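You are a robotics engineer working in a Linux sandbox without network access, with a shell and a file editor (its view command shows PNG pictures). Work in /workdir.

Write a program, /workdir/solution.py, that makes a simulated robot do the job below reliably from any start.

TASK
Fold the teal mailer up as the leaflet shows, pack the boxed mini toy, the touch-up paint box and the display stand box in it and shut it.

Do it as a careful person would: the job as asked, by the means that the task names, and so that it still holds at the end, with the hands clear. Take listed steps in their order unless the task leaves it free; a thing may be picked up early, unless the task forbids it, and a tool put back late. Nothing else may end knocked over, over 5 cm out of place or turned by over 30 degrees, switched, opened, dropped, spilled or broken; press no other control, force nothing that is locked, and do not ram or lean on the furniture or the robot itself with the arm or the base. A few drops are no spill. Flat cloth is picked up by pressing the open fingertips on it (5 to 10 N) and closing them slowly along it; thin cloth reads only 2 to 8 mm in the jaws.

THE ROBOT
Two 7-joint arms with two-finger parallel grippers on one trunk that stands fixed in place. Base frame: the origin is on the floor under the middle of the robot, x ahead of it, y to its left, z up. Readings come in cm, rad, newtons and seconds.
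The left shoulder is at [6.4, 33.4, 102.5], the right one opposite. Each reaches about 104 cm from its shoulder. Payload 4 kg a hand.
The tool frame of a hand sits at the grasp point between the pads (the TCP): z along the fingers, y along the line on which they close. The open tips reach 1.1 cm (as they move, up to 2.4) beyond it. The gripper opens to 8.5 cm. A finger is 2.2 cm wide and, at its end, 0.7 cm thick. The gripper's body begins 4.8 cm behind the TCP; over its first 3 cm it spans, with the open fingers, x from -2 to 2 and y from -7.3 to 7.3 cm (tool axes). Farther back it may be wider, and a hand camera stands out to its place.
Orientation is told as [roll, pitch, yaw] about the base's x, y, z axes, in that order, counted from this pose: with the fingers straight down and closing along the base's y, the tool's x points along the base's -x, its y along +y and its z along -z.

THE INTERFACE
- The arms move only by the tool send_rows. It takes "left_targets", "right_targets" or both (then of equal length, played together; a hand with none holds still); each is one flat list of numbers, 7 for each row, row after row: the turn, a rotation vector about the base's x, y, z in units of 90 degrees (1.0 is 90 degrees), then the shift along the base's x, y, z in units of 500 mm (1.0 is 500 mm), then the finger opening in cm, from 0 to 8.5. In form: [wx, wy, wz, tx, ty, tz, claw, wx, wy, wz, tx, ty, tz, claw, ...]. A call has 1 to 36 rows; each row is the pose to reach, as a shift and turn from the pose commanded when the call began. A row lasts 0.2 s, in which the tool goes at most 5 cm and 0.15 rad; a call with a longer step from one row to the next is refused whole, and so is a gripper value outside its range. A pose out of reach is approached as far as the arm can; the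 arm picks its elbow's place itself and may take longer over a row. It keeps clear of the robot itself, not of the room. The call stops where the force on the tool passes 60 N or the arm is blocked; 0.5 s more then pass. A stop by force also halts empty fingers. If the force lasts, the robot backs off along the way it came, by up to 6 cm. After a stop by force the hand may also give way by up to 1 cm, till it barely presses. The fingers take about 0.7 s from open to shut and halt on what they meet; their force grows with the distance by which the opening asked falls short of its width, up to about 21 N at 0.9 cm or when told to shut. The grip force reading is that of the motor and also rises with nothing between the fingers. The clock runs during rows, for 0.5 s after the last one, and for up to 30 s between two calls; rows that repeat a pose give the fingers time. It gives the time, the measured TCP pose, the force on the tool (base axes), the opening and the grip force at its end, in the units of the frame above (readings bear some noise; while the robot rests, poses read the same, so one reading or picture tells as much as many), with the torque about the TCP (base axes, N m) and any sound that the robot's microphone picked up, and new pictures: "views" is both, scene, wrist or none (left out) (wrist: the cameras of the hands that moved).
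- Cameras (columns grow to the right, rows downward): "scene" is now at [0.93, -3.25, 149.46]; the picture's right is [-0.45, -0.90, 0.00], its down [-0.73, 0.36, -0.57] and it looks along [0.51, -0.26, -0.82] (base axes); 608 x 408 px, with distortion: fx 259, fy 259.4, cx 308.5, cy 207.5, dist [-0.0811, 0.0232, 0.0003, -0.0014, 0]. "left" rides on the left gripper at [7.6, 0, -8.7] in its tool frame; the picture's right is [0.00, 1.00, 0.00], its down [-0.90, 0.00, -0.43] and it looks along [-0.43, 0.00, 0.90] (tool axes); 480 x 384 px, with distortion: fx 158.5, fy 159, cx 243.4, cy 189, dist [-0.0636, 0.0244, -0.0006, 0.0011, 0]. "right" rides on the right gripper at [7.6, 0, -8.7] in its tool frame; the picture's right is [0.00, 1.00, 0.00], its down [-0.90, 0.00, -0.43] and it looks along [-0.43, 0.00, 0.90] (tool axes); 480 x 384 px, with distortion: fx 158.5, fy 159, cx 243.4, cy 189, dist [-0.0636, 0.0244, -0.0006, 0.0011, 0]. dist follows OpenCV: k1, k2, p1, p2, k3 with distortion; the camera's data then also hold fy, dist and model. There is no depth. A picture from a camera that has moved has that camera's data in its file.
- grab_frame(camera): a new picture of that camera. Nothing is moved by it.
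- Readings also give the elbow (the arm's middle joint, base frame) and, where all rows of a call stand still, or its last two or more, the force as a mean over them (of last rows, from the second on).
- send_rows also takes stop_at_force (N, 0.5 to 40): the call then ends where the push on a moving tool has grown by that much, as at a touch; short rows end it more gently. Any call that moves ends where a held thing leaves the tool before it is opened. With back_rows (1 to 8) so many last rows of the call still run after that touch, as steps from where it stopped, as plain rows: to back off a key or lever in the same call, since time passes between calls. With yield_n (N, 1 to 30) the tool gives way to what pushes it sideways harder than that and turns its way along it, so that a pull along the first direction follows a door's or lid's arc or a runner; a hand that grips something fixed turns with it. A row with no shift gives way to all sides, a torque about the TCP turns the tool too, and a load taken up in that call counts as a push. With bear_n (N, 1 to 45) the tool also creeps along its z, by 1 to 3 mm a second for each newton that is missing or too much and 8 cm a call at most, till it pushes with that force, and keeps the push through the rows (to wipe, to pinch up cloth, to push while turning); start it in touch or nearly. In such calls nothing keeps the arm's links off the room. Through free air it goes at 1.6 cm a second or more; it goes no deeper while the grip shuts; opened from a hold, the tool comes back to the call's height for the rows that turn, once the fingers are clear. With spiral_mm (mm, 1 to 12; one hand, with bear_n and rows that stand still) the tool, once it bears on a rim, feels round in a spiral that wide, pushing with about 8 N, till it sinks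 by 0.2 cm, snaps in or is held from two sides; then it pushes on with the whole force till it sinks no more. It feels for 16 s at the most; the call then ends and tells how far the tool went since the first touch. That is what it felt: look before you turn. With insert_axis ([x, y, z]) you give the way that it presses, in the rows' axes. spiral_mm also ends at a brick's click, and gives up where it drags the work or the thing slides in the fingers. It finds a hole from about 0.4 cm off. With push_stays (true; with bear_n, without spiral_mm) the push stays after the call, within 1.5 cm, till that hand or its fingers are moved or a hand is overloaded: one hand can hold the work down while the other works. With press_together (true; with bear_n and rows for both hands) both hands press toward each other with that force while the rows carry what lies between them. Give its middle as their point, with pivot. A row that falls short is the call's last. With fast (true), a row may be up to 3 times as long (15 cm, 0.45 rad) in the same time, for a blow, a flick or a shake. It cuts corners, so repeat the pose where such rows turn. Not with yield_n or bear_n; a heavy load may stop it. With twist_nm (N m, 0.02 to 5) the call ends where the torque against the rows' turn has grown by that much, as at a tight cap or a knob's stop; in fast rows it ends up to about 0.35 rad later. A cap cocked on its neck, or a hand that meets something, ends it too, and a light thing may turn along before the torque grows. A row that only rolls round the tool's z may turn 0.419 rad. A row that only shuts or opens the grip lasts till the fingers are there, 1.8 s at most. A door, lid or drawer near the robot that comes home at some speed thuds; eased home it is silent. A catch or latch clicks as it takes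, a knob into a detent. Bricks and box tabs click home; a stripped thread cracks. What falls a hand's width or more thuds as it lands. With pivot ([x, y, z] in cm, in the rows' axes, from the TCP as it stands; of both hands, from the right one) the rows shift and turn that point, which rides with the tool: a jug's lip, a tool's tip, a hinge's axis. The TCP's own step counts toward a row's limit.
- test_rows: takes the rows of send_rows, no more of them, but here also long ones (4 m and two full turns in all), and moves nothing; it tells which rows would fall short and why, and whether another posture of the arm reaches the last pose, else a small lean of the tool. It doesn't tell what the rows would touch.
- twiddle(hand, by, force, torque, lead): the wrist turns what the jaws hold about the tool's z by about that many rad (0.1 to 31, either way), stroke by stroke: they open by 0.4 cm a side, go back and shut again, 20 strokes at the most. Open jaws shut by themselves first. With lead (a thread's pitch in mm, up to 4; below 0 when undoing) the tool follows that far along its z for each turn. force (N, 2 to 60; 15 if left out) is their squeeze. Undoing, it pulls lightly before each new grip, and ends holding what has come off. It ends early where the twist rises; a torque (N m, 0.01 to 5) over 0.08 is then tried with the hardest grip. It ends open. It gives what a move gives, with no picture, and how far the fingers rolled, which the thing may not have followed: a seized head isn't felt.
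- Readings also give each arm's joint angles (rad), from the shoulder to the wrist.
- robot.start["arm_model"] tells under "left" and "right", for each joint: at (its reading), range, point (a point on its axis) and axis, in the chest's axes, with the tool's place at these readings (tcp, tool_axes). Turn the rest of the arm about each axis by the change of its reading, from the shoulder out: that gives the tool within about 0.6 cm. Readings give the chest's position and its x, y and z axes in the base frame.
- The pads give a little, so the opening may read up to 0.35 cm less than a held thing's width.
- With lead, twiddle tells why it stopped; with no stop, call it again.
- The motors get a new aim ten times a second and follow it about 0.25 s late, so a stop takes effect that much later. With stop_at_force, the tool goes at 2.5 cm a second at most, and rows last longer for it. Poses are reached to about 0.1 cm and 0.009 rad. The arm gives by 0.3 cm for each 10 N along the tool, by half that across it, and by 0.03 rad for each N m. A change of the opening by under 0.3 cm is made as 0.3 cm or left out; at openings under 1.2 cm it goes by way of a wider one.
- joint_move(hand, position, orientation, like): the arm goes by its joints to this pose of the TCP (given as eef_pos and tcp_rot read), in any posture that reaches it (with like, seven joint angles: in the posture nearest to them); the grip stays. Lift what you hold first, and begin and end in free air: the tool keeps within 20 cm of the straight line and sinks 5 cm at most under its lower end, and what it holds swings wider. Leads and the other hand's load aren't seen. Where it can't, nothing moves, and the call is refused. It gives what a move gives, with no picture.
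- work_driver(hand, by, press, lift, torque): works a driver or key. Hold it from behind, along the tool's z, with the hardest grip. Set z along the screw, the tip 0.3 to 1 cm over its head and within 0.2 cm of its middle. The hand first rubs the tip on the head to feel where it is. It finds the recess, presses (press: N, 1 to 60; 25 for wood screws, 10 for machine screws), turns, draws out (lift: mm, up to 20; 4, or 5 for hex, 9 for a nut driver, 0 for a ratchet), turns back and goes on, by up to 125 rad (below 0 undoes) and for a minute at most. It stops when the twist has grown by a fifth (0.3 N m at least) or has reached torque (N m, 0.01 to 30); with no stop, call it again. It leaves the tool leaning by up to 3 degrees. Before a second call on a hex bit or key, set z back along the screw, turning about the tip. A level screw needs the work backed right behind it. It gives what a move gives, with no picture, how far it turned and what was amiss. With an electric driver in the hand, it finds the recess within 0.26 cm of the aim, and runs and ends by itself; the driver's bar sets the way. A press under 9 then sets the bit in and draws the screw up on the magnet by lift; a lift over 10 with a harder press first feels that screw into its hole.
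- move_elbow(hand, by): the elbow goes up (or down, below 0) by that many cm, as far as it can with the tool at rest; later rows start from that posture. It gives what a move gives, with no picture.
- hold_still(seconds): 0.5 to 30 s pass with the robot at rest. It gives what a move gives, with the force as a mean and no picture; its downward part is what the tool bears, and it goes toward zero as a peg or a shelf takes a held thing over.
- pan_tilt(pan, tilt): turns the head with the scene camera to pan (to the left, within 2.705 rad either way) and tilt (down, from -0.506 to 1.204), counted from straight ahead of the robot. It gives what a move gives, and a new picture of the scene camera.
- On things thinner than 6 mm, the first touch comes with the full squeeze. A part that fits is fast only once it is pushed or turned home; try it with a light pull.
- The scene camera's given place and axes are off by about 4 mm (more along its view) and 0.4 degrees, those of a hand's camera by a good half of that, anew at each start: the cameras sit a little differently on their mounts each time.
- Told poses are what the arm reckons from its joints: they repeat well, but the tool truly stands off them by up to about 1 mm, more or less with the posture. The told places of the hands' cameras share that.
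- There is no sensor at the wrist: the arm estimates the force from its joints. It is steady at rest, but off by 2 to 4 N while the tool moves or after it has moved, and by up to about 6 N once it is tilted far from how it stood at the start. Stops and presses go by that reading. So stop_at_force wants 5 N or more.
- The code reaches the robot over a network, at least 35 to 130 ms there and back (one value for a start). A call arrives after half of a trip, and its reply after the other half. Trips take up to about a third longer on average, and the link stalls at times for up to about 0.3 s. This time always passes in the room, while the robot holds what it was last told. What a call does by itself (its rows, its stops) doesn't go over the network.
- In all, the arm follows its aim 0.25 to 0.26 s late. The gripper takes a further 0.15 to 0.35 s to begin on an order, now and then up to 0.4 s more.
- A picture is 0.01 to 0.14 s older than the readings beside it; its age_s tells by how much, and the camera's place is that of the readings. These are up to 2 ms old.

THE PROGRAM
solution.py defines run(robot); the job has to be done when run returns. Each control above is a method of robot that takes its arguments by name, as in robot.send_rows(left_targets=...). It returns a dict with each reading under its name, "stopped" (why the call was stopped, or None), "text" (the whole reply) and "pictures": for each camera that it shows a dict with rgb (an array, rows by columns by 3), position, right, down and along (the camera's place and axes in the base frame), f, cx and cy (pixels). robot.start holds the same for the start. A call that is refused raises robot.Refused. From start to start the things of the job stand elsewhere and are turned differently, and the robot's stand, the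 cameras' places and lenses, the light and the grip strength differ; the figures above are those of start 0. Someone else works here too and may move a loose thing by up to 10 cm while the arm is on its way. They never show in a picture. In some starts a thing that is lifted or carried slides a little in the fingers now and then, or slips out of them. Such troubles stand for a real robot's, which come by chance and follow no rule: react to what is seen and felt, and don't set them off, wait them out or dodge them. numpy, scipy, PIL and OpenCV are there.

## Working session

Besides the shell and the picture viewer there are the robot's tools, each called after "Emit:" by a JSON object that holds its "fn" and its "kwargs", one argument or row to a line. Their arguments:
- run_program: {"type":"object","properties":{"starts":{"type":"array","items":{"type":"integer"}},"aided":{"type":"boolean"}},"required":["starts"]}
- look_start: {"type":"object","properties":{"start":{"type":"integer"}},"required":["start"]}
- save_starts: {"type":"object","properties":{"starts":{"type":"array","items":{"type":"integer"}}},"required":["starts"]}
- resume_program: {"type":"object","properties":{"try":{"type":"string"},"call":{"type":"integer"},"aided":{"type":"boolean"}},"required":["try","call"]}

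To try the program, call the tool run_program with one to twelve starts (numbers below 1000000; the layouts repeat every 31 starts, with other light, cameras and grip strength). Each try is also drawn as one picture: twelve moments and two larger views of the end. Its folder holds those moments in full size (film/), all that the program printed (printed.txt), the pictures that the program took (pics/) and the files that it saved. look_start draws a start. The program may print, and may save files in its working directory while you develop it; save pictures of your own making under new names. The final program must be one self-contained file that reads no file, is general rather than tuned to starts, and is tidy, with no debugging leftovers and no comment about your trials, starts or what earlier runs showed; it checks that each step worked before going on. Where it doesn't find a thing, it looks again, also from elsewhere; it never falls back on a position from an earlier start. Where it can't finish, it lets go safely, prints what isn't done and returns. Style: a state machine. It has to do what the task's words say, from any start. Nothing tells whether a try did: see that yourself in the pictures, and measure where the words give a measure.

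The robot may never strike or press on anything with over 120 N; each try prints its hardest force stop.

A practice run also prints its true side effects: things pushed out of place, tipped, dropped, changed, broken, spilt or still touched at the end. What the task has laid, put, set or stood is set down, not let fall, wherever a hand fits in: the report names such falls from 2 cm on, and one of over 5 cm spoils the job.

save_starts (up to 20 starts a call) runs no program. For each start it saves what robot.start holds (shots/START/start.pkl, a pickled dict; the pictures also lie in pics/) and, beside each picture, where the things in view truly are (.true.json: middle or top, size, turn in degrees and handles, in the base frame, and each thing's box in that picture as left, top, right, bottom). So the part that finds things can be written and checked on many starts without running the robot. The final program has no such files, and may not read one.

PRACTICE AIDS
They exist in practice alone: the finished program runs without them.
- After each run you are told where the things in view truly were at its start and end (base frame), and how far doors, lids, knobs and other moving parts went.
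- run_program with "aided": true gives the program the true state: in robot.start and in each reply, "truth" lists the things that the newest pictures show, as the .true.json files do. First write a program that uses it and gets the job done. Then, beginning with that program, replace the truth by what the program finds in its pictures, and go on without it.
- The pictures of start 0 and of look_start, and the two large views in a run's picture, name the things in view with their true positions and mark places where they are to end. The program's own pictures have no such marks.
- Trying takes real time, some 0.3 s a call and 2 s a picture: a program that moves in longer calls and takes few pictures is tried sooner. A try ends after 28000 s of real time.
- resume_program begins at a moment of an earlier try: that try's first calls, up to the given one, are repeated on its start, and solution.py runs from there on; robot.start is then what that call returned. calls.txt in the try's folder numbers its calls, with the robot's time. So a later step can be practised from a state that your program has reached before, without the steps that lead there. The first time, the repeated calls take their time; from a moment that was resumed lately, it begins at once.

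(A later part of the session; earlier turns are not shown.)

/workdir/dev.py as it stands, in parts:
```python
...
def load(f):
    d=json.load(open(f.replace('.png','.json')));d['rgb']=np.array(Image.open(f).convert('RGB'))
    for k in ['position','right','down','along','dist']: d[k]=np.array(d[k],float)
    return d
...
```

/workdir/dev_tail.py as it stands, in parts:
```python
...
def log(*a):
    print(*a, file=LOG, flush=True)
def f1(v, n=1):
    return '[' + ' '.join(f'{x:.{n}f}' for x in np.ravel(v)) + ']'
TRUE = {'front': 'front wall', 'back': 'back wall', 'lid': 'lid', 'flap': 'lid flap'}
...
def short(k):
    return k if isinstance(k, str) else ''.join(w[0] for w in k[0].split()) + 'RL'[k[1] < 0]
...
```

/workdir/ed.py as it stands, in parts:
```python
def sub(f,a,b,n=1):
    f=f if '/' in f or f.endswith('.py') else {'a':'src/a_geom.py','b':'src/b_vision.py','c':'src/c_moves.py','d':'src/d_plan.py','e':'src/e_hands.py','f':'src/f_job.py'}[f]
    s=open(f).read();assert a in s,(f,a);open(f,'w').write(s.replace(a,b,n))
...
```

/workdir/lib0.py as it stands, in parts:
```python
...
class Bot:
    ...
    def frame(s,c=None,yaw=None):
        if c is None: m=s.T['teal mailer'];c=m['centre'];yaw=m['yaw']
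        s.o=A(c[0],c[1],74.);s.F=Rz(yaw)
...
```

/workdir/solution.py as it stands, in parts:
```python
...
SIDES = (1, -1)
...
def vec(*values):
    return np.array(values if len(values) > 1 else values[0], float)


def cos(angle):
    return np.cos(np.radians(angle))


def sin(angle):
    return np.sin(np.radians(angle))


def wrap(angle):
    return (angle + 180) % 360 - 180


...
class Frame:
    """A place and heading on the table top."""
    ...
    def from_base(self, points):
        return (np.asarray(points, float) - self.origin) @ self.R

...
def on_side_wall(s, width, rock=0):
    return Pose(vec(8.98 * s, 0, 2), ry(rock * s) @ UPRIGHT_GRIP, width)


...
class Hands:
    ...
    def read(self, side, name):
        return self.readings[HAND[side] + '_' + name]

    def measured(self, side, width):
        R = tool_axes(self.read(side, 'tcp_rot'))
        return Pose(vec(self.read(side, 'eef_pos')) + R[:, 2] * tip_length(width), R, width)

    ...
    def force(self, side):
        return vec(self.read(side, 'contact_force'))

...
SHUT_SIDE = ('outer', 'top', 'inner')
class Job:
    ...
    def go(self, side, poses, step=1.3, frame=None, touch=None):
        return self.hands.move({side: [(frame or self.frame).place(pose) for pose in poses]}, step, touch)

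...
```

```bash
cd /workdir && cat dev_tail.py res.py lg.py ed.py build.sh
```

```text
# ================================================================ DEVELOPMENT ONLY
import base64, pickle, time, traceback
RESUME = None
STOP_AT = None
#HOOK
LOG = open('log.txt', 'w')
def log(*a):
    print(*a, file=LOG, flush=True)
def f1(v, n=1):
    return '[' + ' '.join(f'{x:.{n}f}' for x in np.ravel(v)) + ']'
TRUE = {'front': 'front wall', 'back': 'back wall', 'lid': 'lid', 'flap': 'lid flap'}
for _s in SIDES:
    for _a, _b in (('front ear', 'front ear'), ('back ear', 'back ear'), ('outer', 'outer wall'), ('top', 'wall top'), ('inner', 'inner wall'), ('wing', 'lid wing')):
        TRUE[_a, _s] = HAND[_s] + ' ' + _b
def short(k):
    return k if isinstance(k, str) else ''.join(w[0] for w in k[0].split()) + 'RL'[k[1] < 0]
JOINTS = []
class Spy:
    def __init__(s, robot, n):
        s._r, s.start, s.Refused, s.n, s.truth, s.job, s.t = robot, robot.start, robot.Refused, n, {}, None, 0
        s.see(robot.start)
    def see(s, r):
        s.t = r.get('time_s', s.t)
        for t in r.get('truth') or []:
            s.truth[t['name']] = dict(t, n=s.n)
    def __getattr__(s, name):
        f = getattr(s._r, name)
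        def call(**k):
            who = '>'.join(x.name for x in traceback.extract_stack()[:-1] if x.name not in ('run', '<module>', 'wrapped', 'go', 'move') and x.filename == traceback.extract_stack()[-1].filename)
            try:
                r = f(**k)
            except s.Refused as e:
                log('   REFUSED', who, e); raise
            s.n += 1; s.see(r)
            if name != 'grab_frame':
                o = f'  {s.n} {who}'
                for h in HAND.values():
                    if h + '_targets' in k or name != 'send_rows':
                        R = tool_axes(r[h + '_tcp_rot']); w = r[h + '_gripper_width']; p = vec(r[h + '_eef_pos']) + R[:, 2] * tip_length(w)
                        fr = s.job.frame if s.job and s.job.frame else Frame(0, 0, 0)
                        o += f" {h[0]}{len(k.get(h + '_targets', [])) // 7} p{f1(fr.from_base(p))} F{f1(vec(r[h + '_contact_force']) @ fr.R, 0)} w{w:.2f}"
                        q = vec(r[h + '_joint angles'])
                        JOINTS.append((s.n, h, q))
                        if (np.abs(q) > (2.9, 2.1, 2.9, 2.45, 2.9, 1.95, 2.9)).any(): o += ' Q' + f1(q)
                log(o, *([r['stopped']] if r['stopped'] else []), *[l for l in r['text'].splitlines() if l.startswith('heard')])
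            return r
        return call
def report(job, spy):
    if not job.frame: return ''
    o = f'M({job.frame.x:.1f} {job.frame.y:.1f} {job.frame.yaw:.0f})'
    m = spy.truth.get('teal mailer')
    if m and m['n'] > spy.n - 6:
        o += f" err{f1((vec(job.frame.x, job.frame.y, 0) - (*m['centre'][:2], 0)) @ job.frame.R[:, :2])} {wrap(job.frame.yaw - m['yaw']):.1f}" + (f" tilt{m['tilt']}" if m['tilt'] else '')
    o += ' fit%.2f' % getattr(job, 'fit', 0)
    for k, name in TRUE.items():
        t = spy.truth.get('teal mailer ' + name) or (spy.truth.get('teal mailer tuck flap') if k == 'flap' else None)
        est = job.angles.get(k, 0); tr = t['now'] if t and t['n'] > spy.n - 6 else None
        if k in job.loose or (tr is not None and abs(tr - est) > 9):
            o += f' {short(k)}={est:.0f}' + (f'/{tr:.0f}' if tr is not None else '')
    for k, it in job.items.items():
        t = spy.truth.get(k)
        if t and t['n'] > spy.n - 6 and job.state in ('survey', 'clear the way', 'pack'):
            o += f" {k.split()[-2]}{f1(it.frame.origin[:2] - t['centre'][:2])}{wrap(2 * (it.frame.yaw - t['yaw'])) / 2:.0f}"
    for k in job.packed:
        t = spy.truth.get(k)
        if t and m and job.state in ('pack', 'lid place'):
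            o += f" {k.split()[-2]}@{f1(Frame(*m['centre'][:2], m['yaw']).from_base(t['centre']))}{wrap(2 * (t['yaw'] - m['yaw'])) / 2:.0f}"
    return o
def freeze(x):
    if isinstance(x, Frame): return ('#F', x.x, x.y, x.yaw)
    if isinstance(x, Table): return ('#T', freeze(x.__dict__))
    if isinstance(x, Pose): return ('#P', [freeze(v) for v in x])
    if isinstance(x, Found): return ('#I', [freeze(v) for v in x])
    if isinstance(x, Counter): return ('#C', dict(x))
    if isinstance(x, dict): return {k: freeze(v) for k, v in x.items()}
    if isinstance(x, list): return [freeze(v) for v in x]
    if isinstance(x, tuple): return tuple(freeze(v) for v in x)
    return x
def thaw(x):
    if isinstance(x, tuple) and x and isinstance(x[0], str) and x[0].startswith('#'):
        if x[0] == '#F': return Frame(*x[1:])
        if x[0] == '#C': return Counter(x[1])
        if x[0] == '#T':
            t = Table.__new__(Table); t.__dict__ = thaw(x[1]); return t
        return {'#P': Pose, '#I': Found}[x[0]](*thaw(x[1]))
    if isinstance(x, dict): return {k: thaw(v) for k, v in x.items()}
    if isinstance(x, list): return [thaw(v) for v in x]
    if isinstance(x, tuple): return tuple(thaw(v) for v in x)
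    return x
class Halt(BaseException): pass
def run(robot):
    memory = pickle.loads(base64.b64decode(RESUME)) if RESUME else None
    spy = Spy(robot, memory['n'] if memory else 0)
    if memory: spy.start = memory['start']
    job = spy.job = Job(spy); first = {k: v for k, v in spy.start.items() if k not in ('pictures', 'truth')}; saved = {}; t0 = time.time()
    if memory:
        job.__dict__.update(thaw(memory['job'])); job.tries[job.state] -= 1
        job.hands.sent, job.hands.readings, job.hands.clicks = thaw(memory['sent']), memory['readings'], memory['clicks']
        job.planner = Planner(job.hands.arms, job.table)
    trail = []
    def wrapper(name, f):
        def wrapped():
            saved[spy.n] = saved.get(spy.n) or dict(n=spy.n, start=first, sent=freeze(job.hands.sent), clicks=job.hands.clicks,
                readings={k: v for k, v in job.hands.readings.items() if k not in ('pictures', 'truth')},
                job=freeze({k: v for k, v in job.__dict__.items() if k not in ('robot', 'hands', 'states', 'planner', 'views')}))
            pickle.dump(saved, open('ckpt.pkl', 'wb'))
            if name == STOP_AT: raise Halt
            n = spy.n
            try:
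                return f()
            except Exception as e:
                log('!!', name, spy.n, repr(e)); raise
            finally:
                if spy.n > n:
                    log(f'== {name} {n}-{spy.n} t{spy.t:.0f}', report(job, spy)); trail.append(f'{name[:6]}{n}')
        return wrapped
    job.states = {k: wrapper(k, f) for k, f in job.states.items()}
    try:
        job.run()
    except Halt:
        pass
    except Exception:
        print(traceback.format_exc()[-700:]); log(traceback.format_exc())
    pickle.dump(JOINTS, open('joints.pkl', 'wb'))
    log('real %.0f s' % (time.time() - t0))
# python3 res.py RUN CALL [STOP_STATE] : builds solution.py for resume;  python3 res.py - [STOP] plain dev build
import sys,glob,pickle,base64,os
os.system('sh build.sh');s=open('solution.py').read();h=''
if sys.argv[1]!='-':
    d=(glob.glob(f'runs/{sys.argv[1]}')+glob.glob(f'runs/{sys.argv[1]}_*'))[0];c=pickle.load(open(glob.glob(d+'/**/ckpt.pkl',recursive=True)[0],'rb'));m=c[int(sys.argv[2])]
    h=f"RESUME={base64.b64encode(pickle.dumps(m))!r}\n";print(d,m['job']['state']);stop=sys.argv[3:]
else: stop=sys.argv[2:]
if stop: h+=f'STOP_AT={stop[0]!r}\n'
open('solution.py','w').write(s.replace('#HOOK',h))
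# python3 lg.py RUN [from to]  : state summary, or calls in range
import sys,glob,re
for r in sys.argv[1].split(','):
    d=(glob.glob(f'runs/{r}')+glob.glob(f'runs/{r}_*'))[0];L=open(d+'/log.txt').read().splitlines();print('#',d)
    if len(sys.argv)==2:
        for l in L:
            if not l.startswith('  ') or 'stopped' in l or 'REFUSED' in l or l.startswith('  File'): print(l[:200])
    else:
        a,b=int(sys.argv[2]),int(sys.argv[3]);n=0
        for l in L:
            m=re.match(r'  (\d+) ',l)
            if m: n=int(m[1])
            if a<=n<=b and ('stand_by' not in l or 'stopped' in l or len(sys.argv)>4): print(re.sub(r'^(  \d+ )\w+>?',r'\1',l).replace('approach>travel','go')[:190])
def sub(f,a,b,n=1):
    f=f if '/' in f or f.endswith('.py') else {'a':'src/a_geom.py','b':'src/b_vision.py','c':'src/c_moves.py','d':'src/d_plan.py','e':'src/e_hands.py','f':'src/f_job.py'}[f]
    s=open(f).read();assert a in s,(f,a);open(f,'w').write(s.replace(a,b,n))
def redo(f,head,new):
    """replace the def/class whose first line starts with head (with indentation) by new text"""
    f={'a':'src/a_geom.py','b':'src/b_vision.py','c':'src/c_moves.py','d':'src/d_plan.py','e':'src/e_hands.py','f':'src/f_job.py'}.get(f,f)
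    L=open(f).read().split('\n');I=[i for i,l in enumerate(L) if l.startswith(head)];assert len(I)==1,(head,I)
    i=I[0];ind=len(head)-len(head.lstrip());j=i+1
    while j<len(L) and (not L[j].strip() or len(L[j])-len(L[j].lstrip())>ind): j+=1
    while not L[j-1].strip(): j-=1
    if not new.strip():
        while j<len(L) and not L[j].strip(): j+=1
    L[i:j]=new.strip('\n').split('\n') if new.strip() else [];open(f,'w').write('\n'.join(L))
cat src/[a-f]_*.py > final.py
cat final.py dev_tail.py > solution.py
```

```bash
cd /workdir && ls runs/037_start21 && python3 lg.py 037_start21 && python3 lg.py 037_start21 140 200
```

```text
calls.txt
ckpt.pkl
film
film.png
joints.pkl
log.txt
pics
printed.txt
solution.py
# runs/037_start21
== survey 0-9 t19 M(55.1 1.6 -72) err[-0.1 -0.4] -0.3 fit0.96 mini[-0.6 0.1]2 paint[-0.5 0.1]7 stand[-0.5 0.0]1
== overhang 9-26 t57 M(49.9 1.4 -70) err[0.0 -0.3] 0.3 fit0.97
== back crease 26-46 t110 M(49.7 1.1 -69) err[-0.0 -0.2] 0.8 fit0.97 back=28/28
== front wall 46-63 t157 M(50.2 1.9 -76) err[0.0 -0.3] 0.0 fit0.96 front=76/72 back=28/28
== work place 63-80 t189 M(54.3 1.4 -76) err[0.0 -0.3] 0.0 fit0.94 front=76/72 back=28/28
== back wall 80-98 t246 M(53.5 1.2 -74) err[-0.1 -0.3] 0.2 fit0.94 front=75/72 back=84/82
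== ears 98-119 t306 M(53.3 1.2 -74) err[-0.0 -0.2] 0.0 fit0.95 front=70/68 back=76/74 feR=101/85 beR=96
== ears 119-140 t367 M(53.2 1.1 -74) err[0.0 -0.3] -0.2 fit0.94 front=70/67 back=79/78 feR=101/85 beR=96/83 feL=92/86 beL=90/81
== side walls 140-203 t520 M(52.4 1.1 -74) err[-0.2 -0.4] -0.1 fit0.94 front=78/72 back=81/80 feR=101/85 beR=96/83 oL=12/13 tL=90/28 iL=90/73
!! side walls 223 Trouble('the mailer has moved')
== side walls 203-223 t578 M(52.4 1.1 -74) err[-0.2 0.9] 8.9 fit0.94 front=78/72 back=81/83 feR=101/85 beR=96/83 oL=12/13 iL=90/73
!! side walls 252 Trouble('the mailer has moved')
== side walls 232-252 t648 M(51.2 0.8 -83) err[-0.1 1.0] 8.3 fit0.94 front=77/72 back=84/83 feR=101/85 beR=96/83 oL=14/14 iL=90/73
!! side walls 281 Trouble('the mailer has moved')
== side walls 261-281 t718 M(49.9 0.6 -91) err[-0.0 1.0] 7.3 fit0.94 front=76/72 back=84/83 feR=101/85 beR=96/83 oL=12/14 iL=90/73
!! side walls 310 Trouble('the mailer has moved')
== side walls 290-310 t786 M(48.5 0.7 -98) err[-0.0 1.0] 7.5 fit0.94 front=75/72 back=84/83 feR=101/85 beR=96/83 oL=12/14 iL=90/73
!! side walls 339 Trouble('the mailer has moved')
== side walls 319-339 t854 M(47.2 0.8 -106) err[0.2 1.1] 7.9 fit0.95 front=75/72 back=84/83 feR=101/85 beR=96/83 oL=10/14 iL=90/72
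!! side walls 368 Trouble('the mailer has moved')
== side walls 348-368 t920 M(46.0 1.3 -114) err[0.2 1.1] 7.5 fit0.95 front=75/72 back=85/83 feR=101/85 beR=96/83 oL=10/14 tL=90/28 iL=90/72
real 1391 s
# runs/037_start21
  141 pin>go>make_way r14 p[31.6 -24.8 27.1] F[0 -0 1] w0.00
  142 pin>go l16 p[-19.5 1.0 9.9] F[-2 -1 -0] w0.00
  144 pin>go>make_way r3 p[31.6 -24.8 27.1] F[-0 0 1] w0.00
  145 pin>go l4 p[-19.5 1.0 1.3] F[-1 0 2] w0.00
  146 pin l4 p[-19.6 0.9 0.6] F[-1 -5 37] w0.00
  147 stroke>go r24 p[12.7 13.3 16.3] F[-1 -1 0] w0.00
  148 stroke r9 p[12.7 6.1 13.5] F[0 1 1] w0.00
  149 stroke>wait r0 p[12.7 6.1 13.5] F[-0 1 2] w0.00 l0 p[-19.6 0.9 0.6] F[-1 -4 37] w0.00
  150 stroke r6 p[12.7 12.6 16.5] F[-1 -0 0] w0.00
  151 lift l2 p[-19.7 0.7 5.0] F[1 -1 -0] w0.00
  158 hold_front_wall>go>make_way l12 p[-37.7 -5.1 27.0] F[1 -2 1] w0.00 Q[1.1 0.1 1.3 1.9 3.1 -1.2 -2.1]
  159 hold_front_wall>go r23 p[3.7 -8.0 11.5] F[-1 -1 0] w4.49
  161 hold_front_wall>go>make_way l3 p[-37.7 -5.1 27.0] F[-1 -2 0] w0.00 Q[1.1 0.1 1.2 1.9 3.1 -1.2 -2.1]
  162 hold_front_wall>go r3 p[3.7 -8.0 8.5] F[-0 -1 0] w4.49
  163 hold_front_wall r6 p[3.7 -6.2 4.1] F[0 -2 4] w0.27
  164 hold_front_wall>grip r5 p[3.7 -6.2 4.1] F[-0 -1 4] w0.31
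  165 go l16 p[-26.0 0.1 1.9] F[-0 0 2] w0.00
  166  r5 p[4.4 -6.2 6.3] F[-0 -0 2] w0.27
  167  l4 p[-21.3 0.0 1.9] F[-1 2 2] w0.00
  168  r5 p[3.8 -6.2 4.1] F[0 -1 4] w0.27 l5 p[-20.2 0.0 4.3] F[-3 -1 1] w0.00
  169  l11 p[-9.8 -0.0 11.5] F[-1 -2 1] w0.00 Q[1.4 0.7 1.2 2.1 2.0 -0.6 -3.0]
  170  l22 p[-8.7 -0.0 2.2] F[5 -1 5] w2.01 Q[1.4 1.0 1.2 2.0 1.9 -0.6 -3.0]
  171 lock l1 p[-9.0 0.1 2.1] F[1 -1 6] w1.50 Q[1.4 1.0 1.2 2.0 1.9 -0.6 -3.1]
  172 lock>wait r0 p[3.8 -6.2 4.1] F[-0 -2 4] w0.27 l0 p[-9.1 0.1 2.1] F[-3 -0 5] w0.92 Q[1.4 1.0 1.2 2.0 2.0 -0.6 -3.1]
  173 lock l13 p[-9.1 0.0 2.0] F[-3 -0 2] w0.92 Q[1.4 1.0 1.1 2.0 2.0 -0.6 -3.1]
  174 lock>grip l6 p[-9.0 0.1 2.0] F[1 -1 4] w3.03 Q[1.4 1.0 1.1 2.0 2.0 -0.6 -3.0]
  175 lock l6 p[-9.0 1.0 8.4] F[-0 -1 -1] w0.00 Q[1.4 1.0 1.4 1.9 2.0 -0.9 -3.1]
  176 lock l6 p[-8.7 1.1 7.1] F[2 -6 25] w0.00 Q[1.4 1.1 1.4 1.9 2.0 -0.9 -3.0]
  177 lock>wait r0 p[3.8 -6.2 4.1] F[-1 1 3] w0.31 l0 p[-8.7 1.1 7.1] F[2 -5 23] w0.00 Q[1.4 1.1 1.4 1.9 2.0 -0.9 -3.0]
  178 lock l2 p[-9.0 1.0 8.4] F[1 -1 2] w0.00 Q[1.4 1.0 1.4 1.9 2.0 -0.9 -3.1]
  179 lock l7 p[-9.0 0.1 2.0] F[-1 0 3] w5.00 Q[1.4 1.1 1.3 2.0 1.8 -0.8 -3.0]
  180 lock l3 p[-9.0 0.0 2.0] F[-1 0 1] w0.31 Q[1.4 1.1 1.3 2.0 1.8 -0.8 -3.0]
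  181 lock l13 p[-9.0 0.0 2.1] F[-0 -3 2] w0.31 Q[1.4 1.1 1.3 2.0 1.9 -0.7 -3.0]
  182 lock>grip l6 p[-9.0 0.1 2.0] F[1 -1 3] w2.96 Q[1.4 1.1 1.3 2.0 1.9 -0.7 -3.0]
  183 lock l6 p[-9.0 1.1 8.4] F[3 -1 3] w0.00 Q[1.4 1.0 1.4 1.9 2.0 -0.9 -3.1]
  184 lock l6 p[-9.0 1.1 6.0] F[1 -1 4] w0.00 Q[1.4 1.1 1.4 1.9 1.9 -0.9 -3.0]
  185 lock>wait r0 p[3.8 -6.2 4.1] F[1 0 4] w0.27 l0 p[-9.0 1.1 6.0] F[1 -1 4] w0.00 Q[1.4 1.1 1.4 1.9 1.9 -0.9 -3.0]
  186 lock l2 p[-9.0 1.0 8.4] F[-1 -1 1] w0.00 Q[1.4 1.0 1.4 1.9 2.0 -0.9 -3.1]
  187 lock l7 p[-8.8 0.1 2.1] F[1 1 5] w5.20 Q[1.4 1.1 1.3 2.0 1.8 -0.8 -3.0]
  188 lock l3 p[-9.0 0.0 2.1] F[-2 -1 4] w0.31 Q[1.4 1.1 1.3 2.0 1.8 -0.8 -3.0]
  189 lock l13 p[-9.1 0.0 2.0] F[-3 -1 4] w0.31 Q[1.4 1.1 1.3 2.0 1.9 -0.7 -3.0]
  190 lock>grip l6 p[-9.0 0.0 2.0] F[2 -2 3] w3.03 Q[1.4 1.1 1.2 2.0 1.9 -0.7 -3.0]
  191 lock l6 p[-9.0 1.1 8.4] F[0 -1 -0] w0.00 Q[1.4 1.0 1.4 1.9 2.0 -0.9 -3.0]
  192 lock l6 p[-9.0 1.1 6.0] F[0 -2 2] w0.00 Q[1.4 1.1 1.4 1.9 1.9 -0.9 -3.0]
  193 lock>wait r0 p[3.7 -6.3 4.1] F[-0 -0 4] w0.31 l0 p[-8.9 1.1 6.0] F[0 -2 1] w0.00 Q[1.4 1.1 1.4 1.9 1.9 -0.9 -3.0]
  194 lock l2 p[-9.0 1.1 8.4] F[1 -0 1] w0.00 Q[1.4 1.0 1.4 1.9 2.0 -0.9 -3.0]
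  195 lock l7 p[-8.9 0.1 2.1] F[1 -2 8] w4.96 Q[1.4 1.1 1.3 2.0 1.8 -0.8 -3.0]
  196 lift l3 p[-9.0 -0.1 10.0] F[-0 -1 1] w4.96 Q[1.5 1.1 1.5 1.9 2.0 -0.9 -3.1]
  197 release_front_wall r10 p[3.8 -7.9 10.0] F[-0 0 1] w4.49
== side walls 140-203 t520 M(52.4 1.1 -74) err[-0.2 -0.4] -0.1 fit0.94 front=78/72 back=81/80 feR=101/85 beR=96/83 oL=12/13 tL=90/28 iL=90/73
```

```bash
cd /workdir && ls runs | tr '\n' ' '; python3 - <<'E'
import json,glob
f=sorted(glob.glob('shots/21/pics/*.true.json'))
print(f)
d=json.load(open([x for x in f if 'scene' in x][0]))
for t in (d if isinstance(d,list) else d.get('things',d)):
    print(json.dumps(t)[:420])
E
```

```text
003_start3 004_start3 005_start3 006_start3 007_start3 008_start3 009_start3 010_start3 011_start3 012_start3 013_start3 014_start3 015_start3 016_start3 017_start3 018_start21 019_start21 020_start21 021_start21 021_start8 022_start21 022_start8 023_start21 024_start21 025_start21 026_start21 027_start21 028_start21 029_start21 030_start21 031_start21 032_start21 033_start21 034_start21 035_start21 036_start21 037_start0 037_start2 037_start21 ['shots/21/pics/000_left.true.json', 'shots/21/pics/000_right.true.json', 'shots/21/pics/000_scene.true.json']
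{"name": "teal mailer", "centre": [55.5, 1.6, 74.1], "size": [18.6, 12.3, 0.3], "yaw": -72.0, "tilt": 0, "foot_top_z": [74.0, 74.3], "box": [289, 215, 350, 254]}
{"name": "boxed mini toy", "centre": [82.6, 28.8, 75.3], "size": [4.2, 7.5, 2.6], "yaw": -33.0, "tilt": 0, "foot_top_z": [74.0, 76.6], "box": [247, 170, 263, 182]}
{"name": "teal mailer inside", "top": [55.9, 1.7, 74.3], "size": [14.2, 9.6], "yaw": -72.0}
{"name": "touch-up paint box", "centre": [80.9, -13.9, 74.9], "size": [3.6, 7.0, 1.8], "yaw": -131.0, "tilt": 0, "foot_top_z": [74.0, 75.8], "box": [352, 175, 370, 191]}
{"name": "display stand box", "centre": [72.6, -19.1, 74.8], "size": [3.6, 5.0, 1.6], "yaw": 2.0, "tilt": 0, "foot_top_z": [74.0, 75.6], "box": [369, 194, 383, 205]}
{"name": "teal mailer right front ear", "centre": [50.4, -12.4, 74.1], "handles": [[51.4, -14.4, 74.1]], "moves": "turns", "axis": [-0.95, -0.3, 0.0], "pivot": [49.3, -9.8, 74.1], "now": -0.0, "shut_open": [90.0, 0.0], "box": [350, 241, 370, 259]}
{"name": "teal mailer right inner wall", "centre": [61.4, -16.9, 74.1], "handles": [[62.1, -19.1, 74.1]], "moves": "turns", "axis": [-0.95, -0.3, 0.0], "pivot": [60.5, -13.9, 74.1], "now": 0.0, "shut_open": [90.0, 0.0], "box": [358, 210, 386, 239]}
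{"name": "teal mailer right wall top", "centre": [60.4, -13.6, 74.1], "moves": "turns", "axis": [-0.95, -0.3, 0.0], "pivot": [60.3, -13.3, 74.1], "now": 0.0, "shut_open": [90.0, 0.0], "box": [356, 213, 370, 239]}
{"name": "teal mailer right outer wall", "centre": [59.3, -10.3, 74.1], "moves": "turns", "axis": [-0.95, -0.3, 0.0], "pivot": [58.4, -7.3, 74.1], "now": 0.0, "shut_open": [90.0, 0.0], "box": [340, 212, 368, 243]}
{"name": "teal mailer front wall", "centre": [46.7, -1.2, 74.1], "moves": "turns", "axis": [-0.3, 0.95, 0.0], "pivot": [49.7, -0.3, 74.1], "now": 0.0, "shut_open": [90.0, 0.0], "box": [296, 243, 356, 271]}
{"name": "teal mailer left front ear", "centre": [43.2, 10.0, 74.1], "handles": [[42.9, 12.2, 74.1]], "moves": "turns", "axis": [0.95, 0.3, 0.0], "pivot": [43.8, 7.3, 74.1], "now": -0.0, "shut_open": [90.0, 0.0], "box": [280, 255, 301, 272]}
{"name": "teal mailer left inner wall", "centre": [49.6, 20.1, 74.1], "handles": [[48.9, 22.3, 74.1]], "moves": "turns", "axis": [0.95, 0.3, 0.0], "pivot": [50.5, 17.1, 74.1], "now": 0.0, "shut_open": [90.0, 0.0], "box": [252, 228, 274, 261]}
{"name": "teal mailer right back ear", "centre": [67.8, -6.8, 74.1], "handles": [[68.1, -9.0, 74.1]], "moves": "turns", "axis": [-0.95, -0.3, 0.0], "pivot": [67.2, -4.1, 74.1], "now": 0.0, "shut_open": [90.0, 0.0], "box": [334, 202, 353, 215]}
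{"name": "teal mailer left wall top", "centre": [50.6, 16.8, 74.1], "moves": "turns", "axis": [0.95, 0.3, 0.0], "pivot": [50.8, 16.5, 74.1], "now": 0.0, "shut_open": [90.0, 0.0], "box": [269, 229, 276, 257]}
{"name": "teal mailer left outer wall", "centre": [51.7, 13.5, 74.1], "moves": "turns", "axis": [0.95, 0.3, 0.0], "pivot": [52.7, 10.5, 74.1], "now": 0.0, "shut_open": [90.0, 0.0], "box": [271, 224, 296, 258]}
{"name": "teal mailer left back ear", "centre": [60.7, 15.6, 74.1], "handles": [[59.6, 17.5, 74.1]], "moves": "turns", "axis": [0.95, 0.3, 0.0], "pivot": [61.7, 13.0, 74.1], "now": 0.0, "shut_open": [90.0, 0.0], "box": [272, 211, 289, 227]}
```

```bash
cd /workdir && python3 - <<'E'
from ed import *
sub('dev_tail.py',"""    trail = []
""","""    if 'experiment' in globals():
        spy.n = AT_CALL; job.hands.readings = dict(robot.start)
        job.hands.sent = {s: job.hands.measured(s, (lambda w: 0 if w < 1.1 else min(w, 8.5))(job.hands.read(s, 'gripper_width'))) for s in SIDES}
        try: experiment(job, spy)
        except Exception: print(traceback.format_exc()[-700:])
        if not globals().get('GO_ON'): return
    trail = []
""")
sub('dev_tail.py',"class Halt(","""def tr(job, spy, tag='', keys=(), s=None):
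    spy.grab_frame(camera='scene')
    g = lambda k: (spy.truth.get('teal mailer ' + TRUE[k]) or {}).get('now', np.nan)
    m = spy.truth['teal mailer']; fr = Frame(*m['centre'][:2], m['yaw'])
    o = f'{tag:8s} {spy.n} d{f1(job.frame.from_base(fr.origin)[:2])}{wrap(fr.yaw - job.frame.yaw):.1f} ' + ' '.join(f'{short(k)}={g(k):.1f}' for k in keys)
    if m['tilt']: o += f" tilt{m['tilt']}"
    if s:
        a = np.cumsum([g((k, s)) for k in SHUT_SIDE]); tip = vec(9.3, .125) + sum(l * vec(cos(x), sin(x)) for l, x in zip((6.35, .65, 6.22), a))
        h = job.hands; o += f" tip{f1(tip, 2)} F{f1(h.force(s) @ job.frame.R, 0)} w{h.read(s, 'gripper_width'):.2f} clicks{h.clicks}"
    print(o); log(o)
class Halt(""")
open('res.py','w').write('''# python3 res.py RUN CALL [STOP_STATE|x:FILE] : builds solution.py for resume;  python3 res.py - [STOP] plain dev build
import sys,glob,pickle,base64,os
os.system('sh build.sh');s=open('solution.py').read();h=''
if sys.argv[1]!='-':
    d=(glob.glob(f'runs/{sys.argv[1]}')+glob.glob(f'runs/{sys.argv[1]}_*'))[0];c=pickle.load(open(glob.glob(d+'/**/ckpt.pkl',recursive=True)[0],'rb'));n=int(sys.argv[2]);m=c[max(k for k in c if k<=n)]
    h=f"RESUME={base64.b64encode(pickle.dumps(m))!r}\\nAT_CALL={n}\\n";print(d,m['n'],m['job']['state']);rest=sys.argv[3:]
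else: rest=sys.argv[2:]
for a in rest:
    h+=open(a[2:]).read()+'\\n' if a.startswith('x:') else f'STOP_AT={a!r}\\n'
open('solution.py','w').write(s.replace('#HOOK',h))
''')
E
cat > x1.py <<'E'
def experiment(job, spy):
    s = -1
    K = ['front', 'back'] + [(k, s) for k in ('front ear', 'back ear') + SHUT_SIDE]
    T = lambda tag: tr(job, spy, tag, K, s)
    T('start')
    P = lambda dx=0, dz=0, rock=0, w=0, dy=0: on_side_wall(s, w, rock)._replace(p=vec((8.98 + dx) * s, dy, 2 + dz))
    for tag, poses in (('down.4', [P(0, -.4)]), ('down.8', [P(0, -.8)]), ('down1.3', [P(0, -1.3)]), ('rock+8', [P(0, -1.3, 8)]), ('rock-8', [P(0, -1.3, -8)]),
                       ('rock0', [P(0, -1.3)]), ('x+.4', [P(.4, -1.3)]), ('x-.4', [P(-.4, -1.3)])):
        job.go(s, poses, .4); T(tag)
        if job.hands.clicks: break
E
python3 res.py 037_start21 172 x:x1.py; sed -n 168,176p runs/037_start21/calls.txt | cut -c1-120
```

```text
runs/037_start21 140 ears
168 443.6 s send_rows
169 446.5 s send_rows
170 451.5 s send_rows
171 453.0 s send_rows
172 456.1 s hold_still
173 459.8 s send_rows
174 462.4 s send_rows
175 464.8 s send_rows
176 466.6 s send_rows
```

Emit:
{"fn": "resume_program", "kwargs": {
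  "try": "runs/037_start21",
  "call": 172,
  "aided": true
}}

```text
start 21: the program ran to its end; ended at 468 s after 17 calls; force stops 0; side effects: mailer front is still touched; mailer left side is still touched; mailer left inner is still touched; picture: runs/038_start21/film.png
truly, at the start (base frame, cm): teal mailer middle [55.5, 1.6, 74.1], turned -72.0 degrees; boxed mini toy middle [82.6, 28.8, 75.3], turned -33.0 degrees; teal mailer inside top [55.9, 1.7, 74.3], turned -72.0 degrees; touch-up paint box middle [80.9, -13.9, 74.9], turned -131.0 degrees; display stand box middle [72.6, -19.1, 74.8], turned 2.0 degrees; teal mailer right front ear middle [50.4, -12.4, 74.1], turned to -0.0 degrees (shut 90.0, open 0.0); teal mailer right inner wall middle [61.4, -16.9, 74.1], turned to 0.0 degrees (shut 90.0, open 0.0); teal mailer right wall top middle [60.4, -13.6, 74.1], turned to 0.0 degrees (shut 90.0, open 0.0); teal mailer right outer wall middle [59.3, -10.3, 74.1], turned to 0.0 degrees (shut 90.0, open 0.0); teal mailer front wall middle [46.7, -1.2, 74.1], turned to 0.0 degrees (shut 90.0, open 0.0); teal mailer left front ear middle [43.2, 10.0, 74.1], turned to -0.0 degrees (shut 90.0, open 0.0); teal mailer left inner wall middle [49.6, 20.1, 74.1], turned to 0.0 degrees (shut 90.0, open 0.0); teal mailer right back ear middle [67.8, -6.8, 74.1], turned to 0.0 degrees (shut 90.0, open 0.0); teal mailer left wall top middle [50.6, 16.8, 74.1], turned to 0.0 degrees (shut 90.0, open 0.0); teal mailer left outer wall middle [51.7, 13.5, 74.1], turned to 0.0 degrees (shut 90.0, open 0.0); teal mailer left back ear middle [60.7, 15.6, 74.1], turned to 0.0 degrees (shut 90.0, open 0.0)
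truly, at the end (base frame, cm): teal mailer middle [53.1, 1.1, 74.1], turned -74.0 degrees; boxed mini toy middle [82.6, 28.8, 75.3], turned -33.0 degrees; teal mailer inside top [53.5, 1.2, 74.3], turned -74.0 degrees; touch-up paint box middle [80.9, -13.9, 74.9], turned -131.0 degrees; display stand box middle [72.6, -19.1, 74.8], turned 2.0 degrees; teal mailer left inner wall middle [50.8, 9.4, 77.6], turned to 116.3 degrees (shut 90.0, open 0.0); teal mailer left outer wall middle [50.6, 10.0, 77.3], turned to 90.3 degrees (shut 90.0, open 0.0); teal mailer left wall top middle [50.7, 9.7, 80.6], turned to 63.4 degrees (shut 90.0, open 0.0); teal mailer left front ear middle [47.4, 8.8, 77.2], turned to 89.9 degrees (shut 90.0, open 0.0); teal mailer left back ear middle [54.3, 10.8, 77.5], turned to 89.9 degrees (shut 90.0, open 0.0); teal mailer right front ear middle [52.4, -8.8, 77.2], turned to 84.9 degrees (shut 90.0, open 0.0); teal mailer front wall middle [47.2, -0.6, 77.3], turned to 89.9 degrees (shut 90.0, open 0.0); teal mailer right back ear middle [59.4, -6.8, 77.5], turned to 83.2 degrees (shut 90.0, open 0.0); teal mailer right outer wall middle [56.6, -11.0, 74.2], turned to 0.7 degrees (shut 90.0, open 0.0); teal mailer back wall middle [59.4, 2.9, 77.3], turned to 82.7 degrees (shut 90.0, open 0.0); teal mailer left lid wing middle [57.6, 13.3, 86.5], turned to 1.4 degrees (shut 90.0, open 0.0)
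truly, parts that move: teal mailer right front ear turns from 90 (shut) to 0 (open) degrees: -0 at the start, -0 to 146.1 on the way, 84.9 at the end; teal mailer right inner wall turns from 90 (shut) to 0 (open) degrees: 0 at the start, 0 to 0.6 on the way, 0.3 at the end; teal mailer right wall top turns from 90 (shut) to 0 (open) degrees: 0 at the start, -0.2 to 1.2 on the way, 0.5 at the end; teal mailer right outer wall turns from 90 (shut) to 0 (open) degrees: 0 at the start, -0.1 to 5.6 on the way, 0.7 at the end; teal mailer front wall turns from 90 (shut) to 0 (open) degrees: 0 at the start, 0 to 123.8 on the way, 89.9 at the end; teal mailer left front ear turns from 90 (shut) to 0 (open) degrees: -0 at the start, -0 to 147.8 on the way, 89.9 at the end; teal mailer left inner wall turns from 90 (shut) to 0 (open) degrees: 0 at the start, 0 to 121.3 on the way, 116.3 at the end; teal mailer right back ear turns from 90 (shut) to 0 (open) degrees: 0 at the start, -16.3 to 143 on the way, 83.2 at the end
start    173 d[-0.0 -0.1]0.2 front=90.0 back=82.0 feL=89.9 beL=90.0 oL=90.4 tL=58.2 iL=121.3 tip[8.69 0.59] F[-3 -0 5] w0.92 clicks0
down.4   175 d[-0.0 -0.1]0.2 front=90.0 back=82.1 feL=89.9 beL=90.0 oL=90.4 tL=58.8 iL=120.7 tip[8.69 0.59] F[-5 -3 16] w0.92 clicks0
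down.8   177 d[-0.0 -0.1]0.2 front=90.0 back=82.2 feL=89.9 beL=90.0 oL=90.4 tL=59.4 iL=120.2 tip[8.69 0.58] F[-6 -5 24] w0.92 clicks0
down1.3  179 d[-0.0 -0.1]0.2 front=90.0 back=82.3 feL=89.9 beL=90.0 oL=90.4 tL=60.2 iL=119.4 tip[8.69 0.57] F[-7 -7 32] w0.92 clicks0
rock+8   181 d[-0.0 -0.1]0.2 front=89.9 back=82.4 feL=89.8 beL=89.9 oL=90.3 tL=61.9 iL=117.8 tip[8.69 0.56] F[-2 -5 32] w1.43 clicks0
rock-8   183 d[-0.0 -0.1]0.2 front=89.9 back=82.6 feL=90.0 beL=90.0 oL=90.4 tL=62.9 iL=116.8 tip[8.69 0.55] F[-10 -2 24] w1.33 clicks0
rock0    185 d[-0.0 -0.1]0.2 front=89.9 back=82.7 feL=89.8 beL=89.8 oL=90.3 tL=63.2 iL=116.6 tip[8.70 0.54] F[-5 -1 21] w0.92 clicks0
x+.4     187 d[-0.0 -0.1]0.2 front=89.9 back=82.7 feL=89.8 beL=89.8 oL=90.3 tL=63.2 iL=116.6 tip[8.70 0.54] F[1 -1 21] w0.92 clicks0
x-.4     189 d[-0.0 -0.1]0.2 front=89.9 back=82.7 feL=89.9 beL=89.9 oL=90.3 tL=63.4 iL=116.3 tip[8.68 0.54] F[-11 -2 23] w0.92 clicks0
```

```bash
cd /workdir
cat clr.py; cat mall.sh; nproc
```

```text
import glob,numpy as np
np.set_printoptions(suppress=True,linewidth=200,precision=1)
for f in sorted(glob.glob('src/[a-d]_*.py')): exec(compile(open(f).read(),f,'exec'))
NAMES=['tip','tip','fin','fin','lnk','lnk','lnk2','lnk2','knuck','body','block','cam','neck','arm']
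def dense(poses,step=.5):
    out=[poses[0]]
    for a,b in zip(poses,poses[1:]):
        sp=rotvec(b.R@a.R.T);n=1+int(max(length(b.p-a.p),12*length(sp))/step)
        out+=[Pose(a.p+t*(b.p-a.p),Rotation.from_rotvec(t*sp).as_matrix()@a.R,a.w+t*(b.w-a.w)) for t in np.arange(1,n+1)/n]
    return out
def clouds(angles,skip=()): return {k:cover(o,.35) for k,o in fold(angles).items() if k not in skip}
def clear(poses,C,first=0):
    res={}
    for p in dense(poses):
        lo,hi=hand_boxes(p.w)
        for k,P in C.items():
            L=(P-p.p)@p.R
            if length(L+(0,0,12)).min()>20: continue
            d=box_distance(L[:,None],lo[first:],hi[first:]).min(0)-.125;i=d.argmin()
            if d[i]<res.get(k,(9,))[0]: res[k]=(d[i],NAMES[i+first],p.p)
    return res
def show(t,res,n=3): print(t,'; '.join('%s %.1f %s@%s'%(k,*v) for k,v in sorted(res.items(),key=lambda e:e[1][0])[:n]))
if __name__=='__main__':
  for bw in(76,83,92):
    A={'front':75,'back':bw};st=ear_stroke(1,'back')
    show(f'back ear {bw}',clear(st.out+st.back,clouds(A,[('back ear',1)])))
  for fw in(62,75,85):
    A={'front':fw,'back':85,('back ear',1):85};st=ear_stroke(1,'front')
    show(f'front ear {fw}',clear(st.out+st.back,clouds(A,[('front ear',1)])))
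  for bw in(80,86,90):
    A={'front':90,'back':bw,**{(e,s):85 for e in('back ear','front ear') for s in SIDES}}
    show(f'roll {bw}',clear(sum(side_wall_paths(1),[])[:-3],clouds(A,[(k,1) for k in('outer','top','inner')])))
    show(f'hold {bw}',clear([on_front_wall(1)],clouds(A,['front'])))
    show(f'pin side {bw}',clear([lowest_edge_at((19.8,0,.3),pin_side(1).R)],clouds(A,[(k,1) for k in('outer','top','inner')])))
  W={'front':90,'back':89,**{(k,s):90 for s in SIDES for k in('front ear','back ear','outer','top','inner')}}
  st=wing_stroke(1);show('wing',clear(st.out+st.back,clouds(W,[('wing',1)])))
  show('wing2',clear(st.out+st.back,clouds({**W,('wing',-1):83},[('wing',1)])))
  show('hold w/ wings',clear([on_front_wall(1)],clouds({**W,('wing',1):83},['front'])))
  for x,w in((2.2,4.3),(0,4.6),(-1.6,0),(2,0)): show(f'pack {x} {w}',clear([in_mailer(x,z,w) for z in(8,1.1)],clouds(W,['base'])))
export OMP_NUM_THREADS=1 OPENBLAS_NUM_THREADS=1
echo $@ | tr ' ' '\n' | xargs -P2 -I{} sh -c 'python3 mock2.py {} > tmp/m_{} 2>&1'
for n in $@; do grep -v "^The mailer" tmp/m_$n | uniq | cut -c1-190; done
2
```

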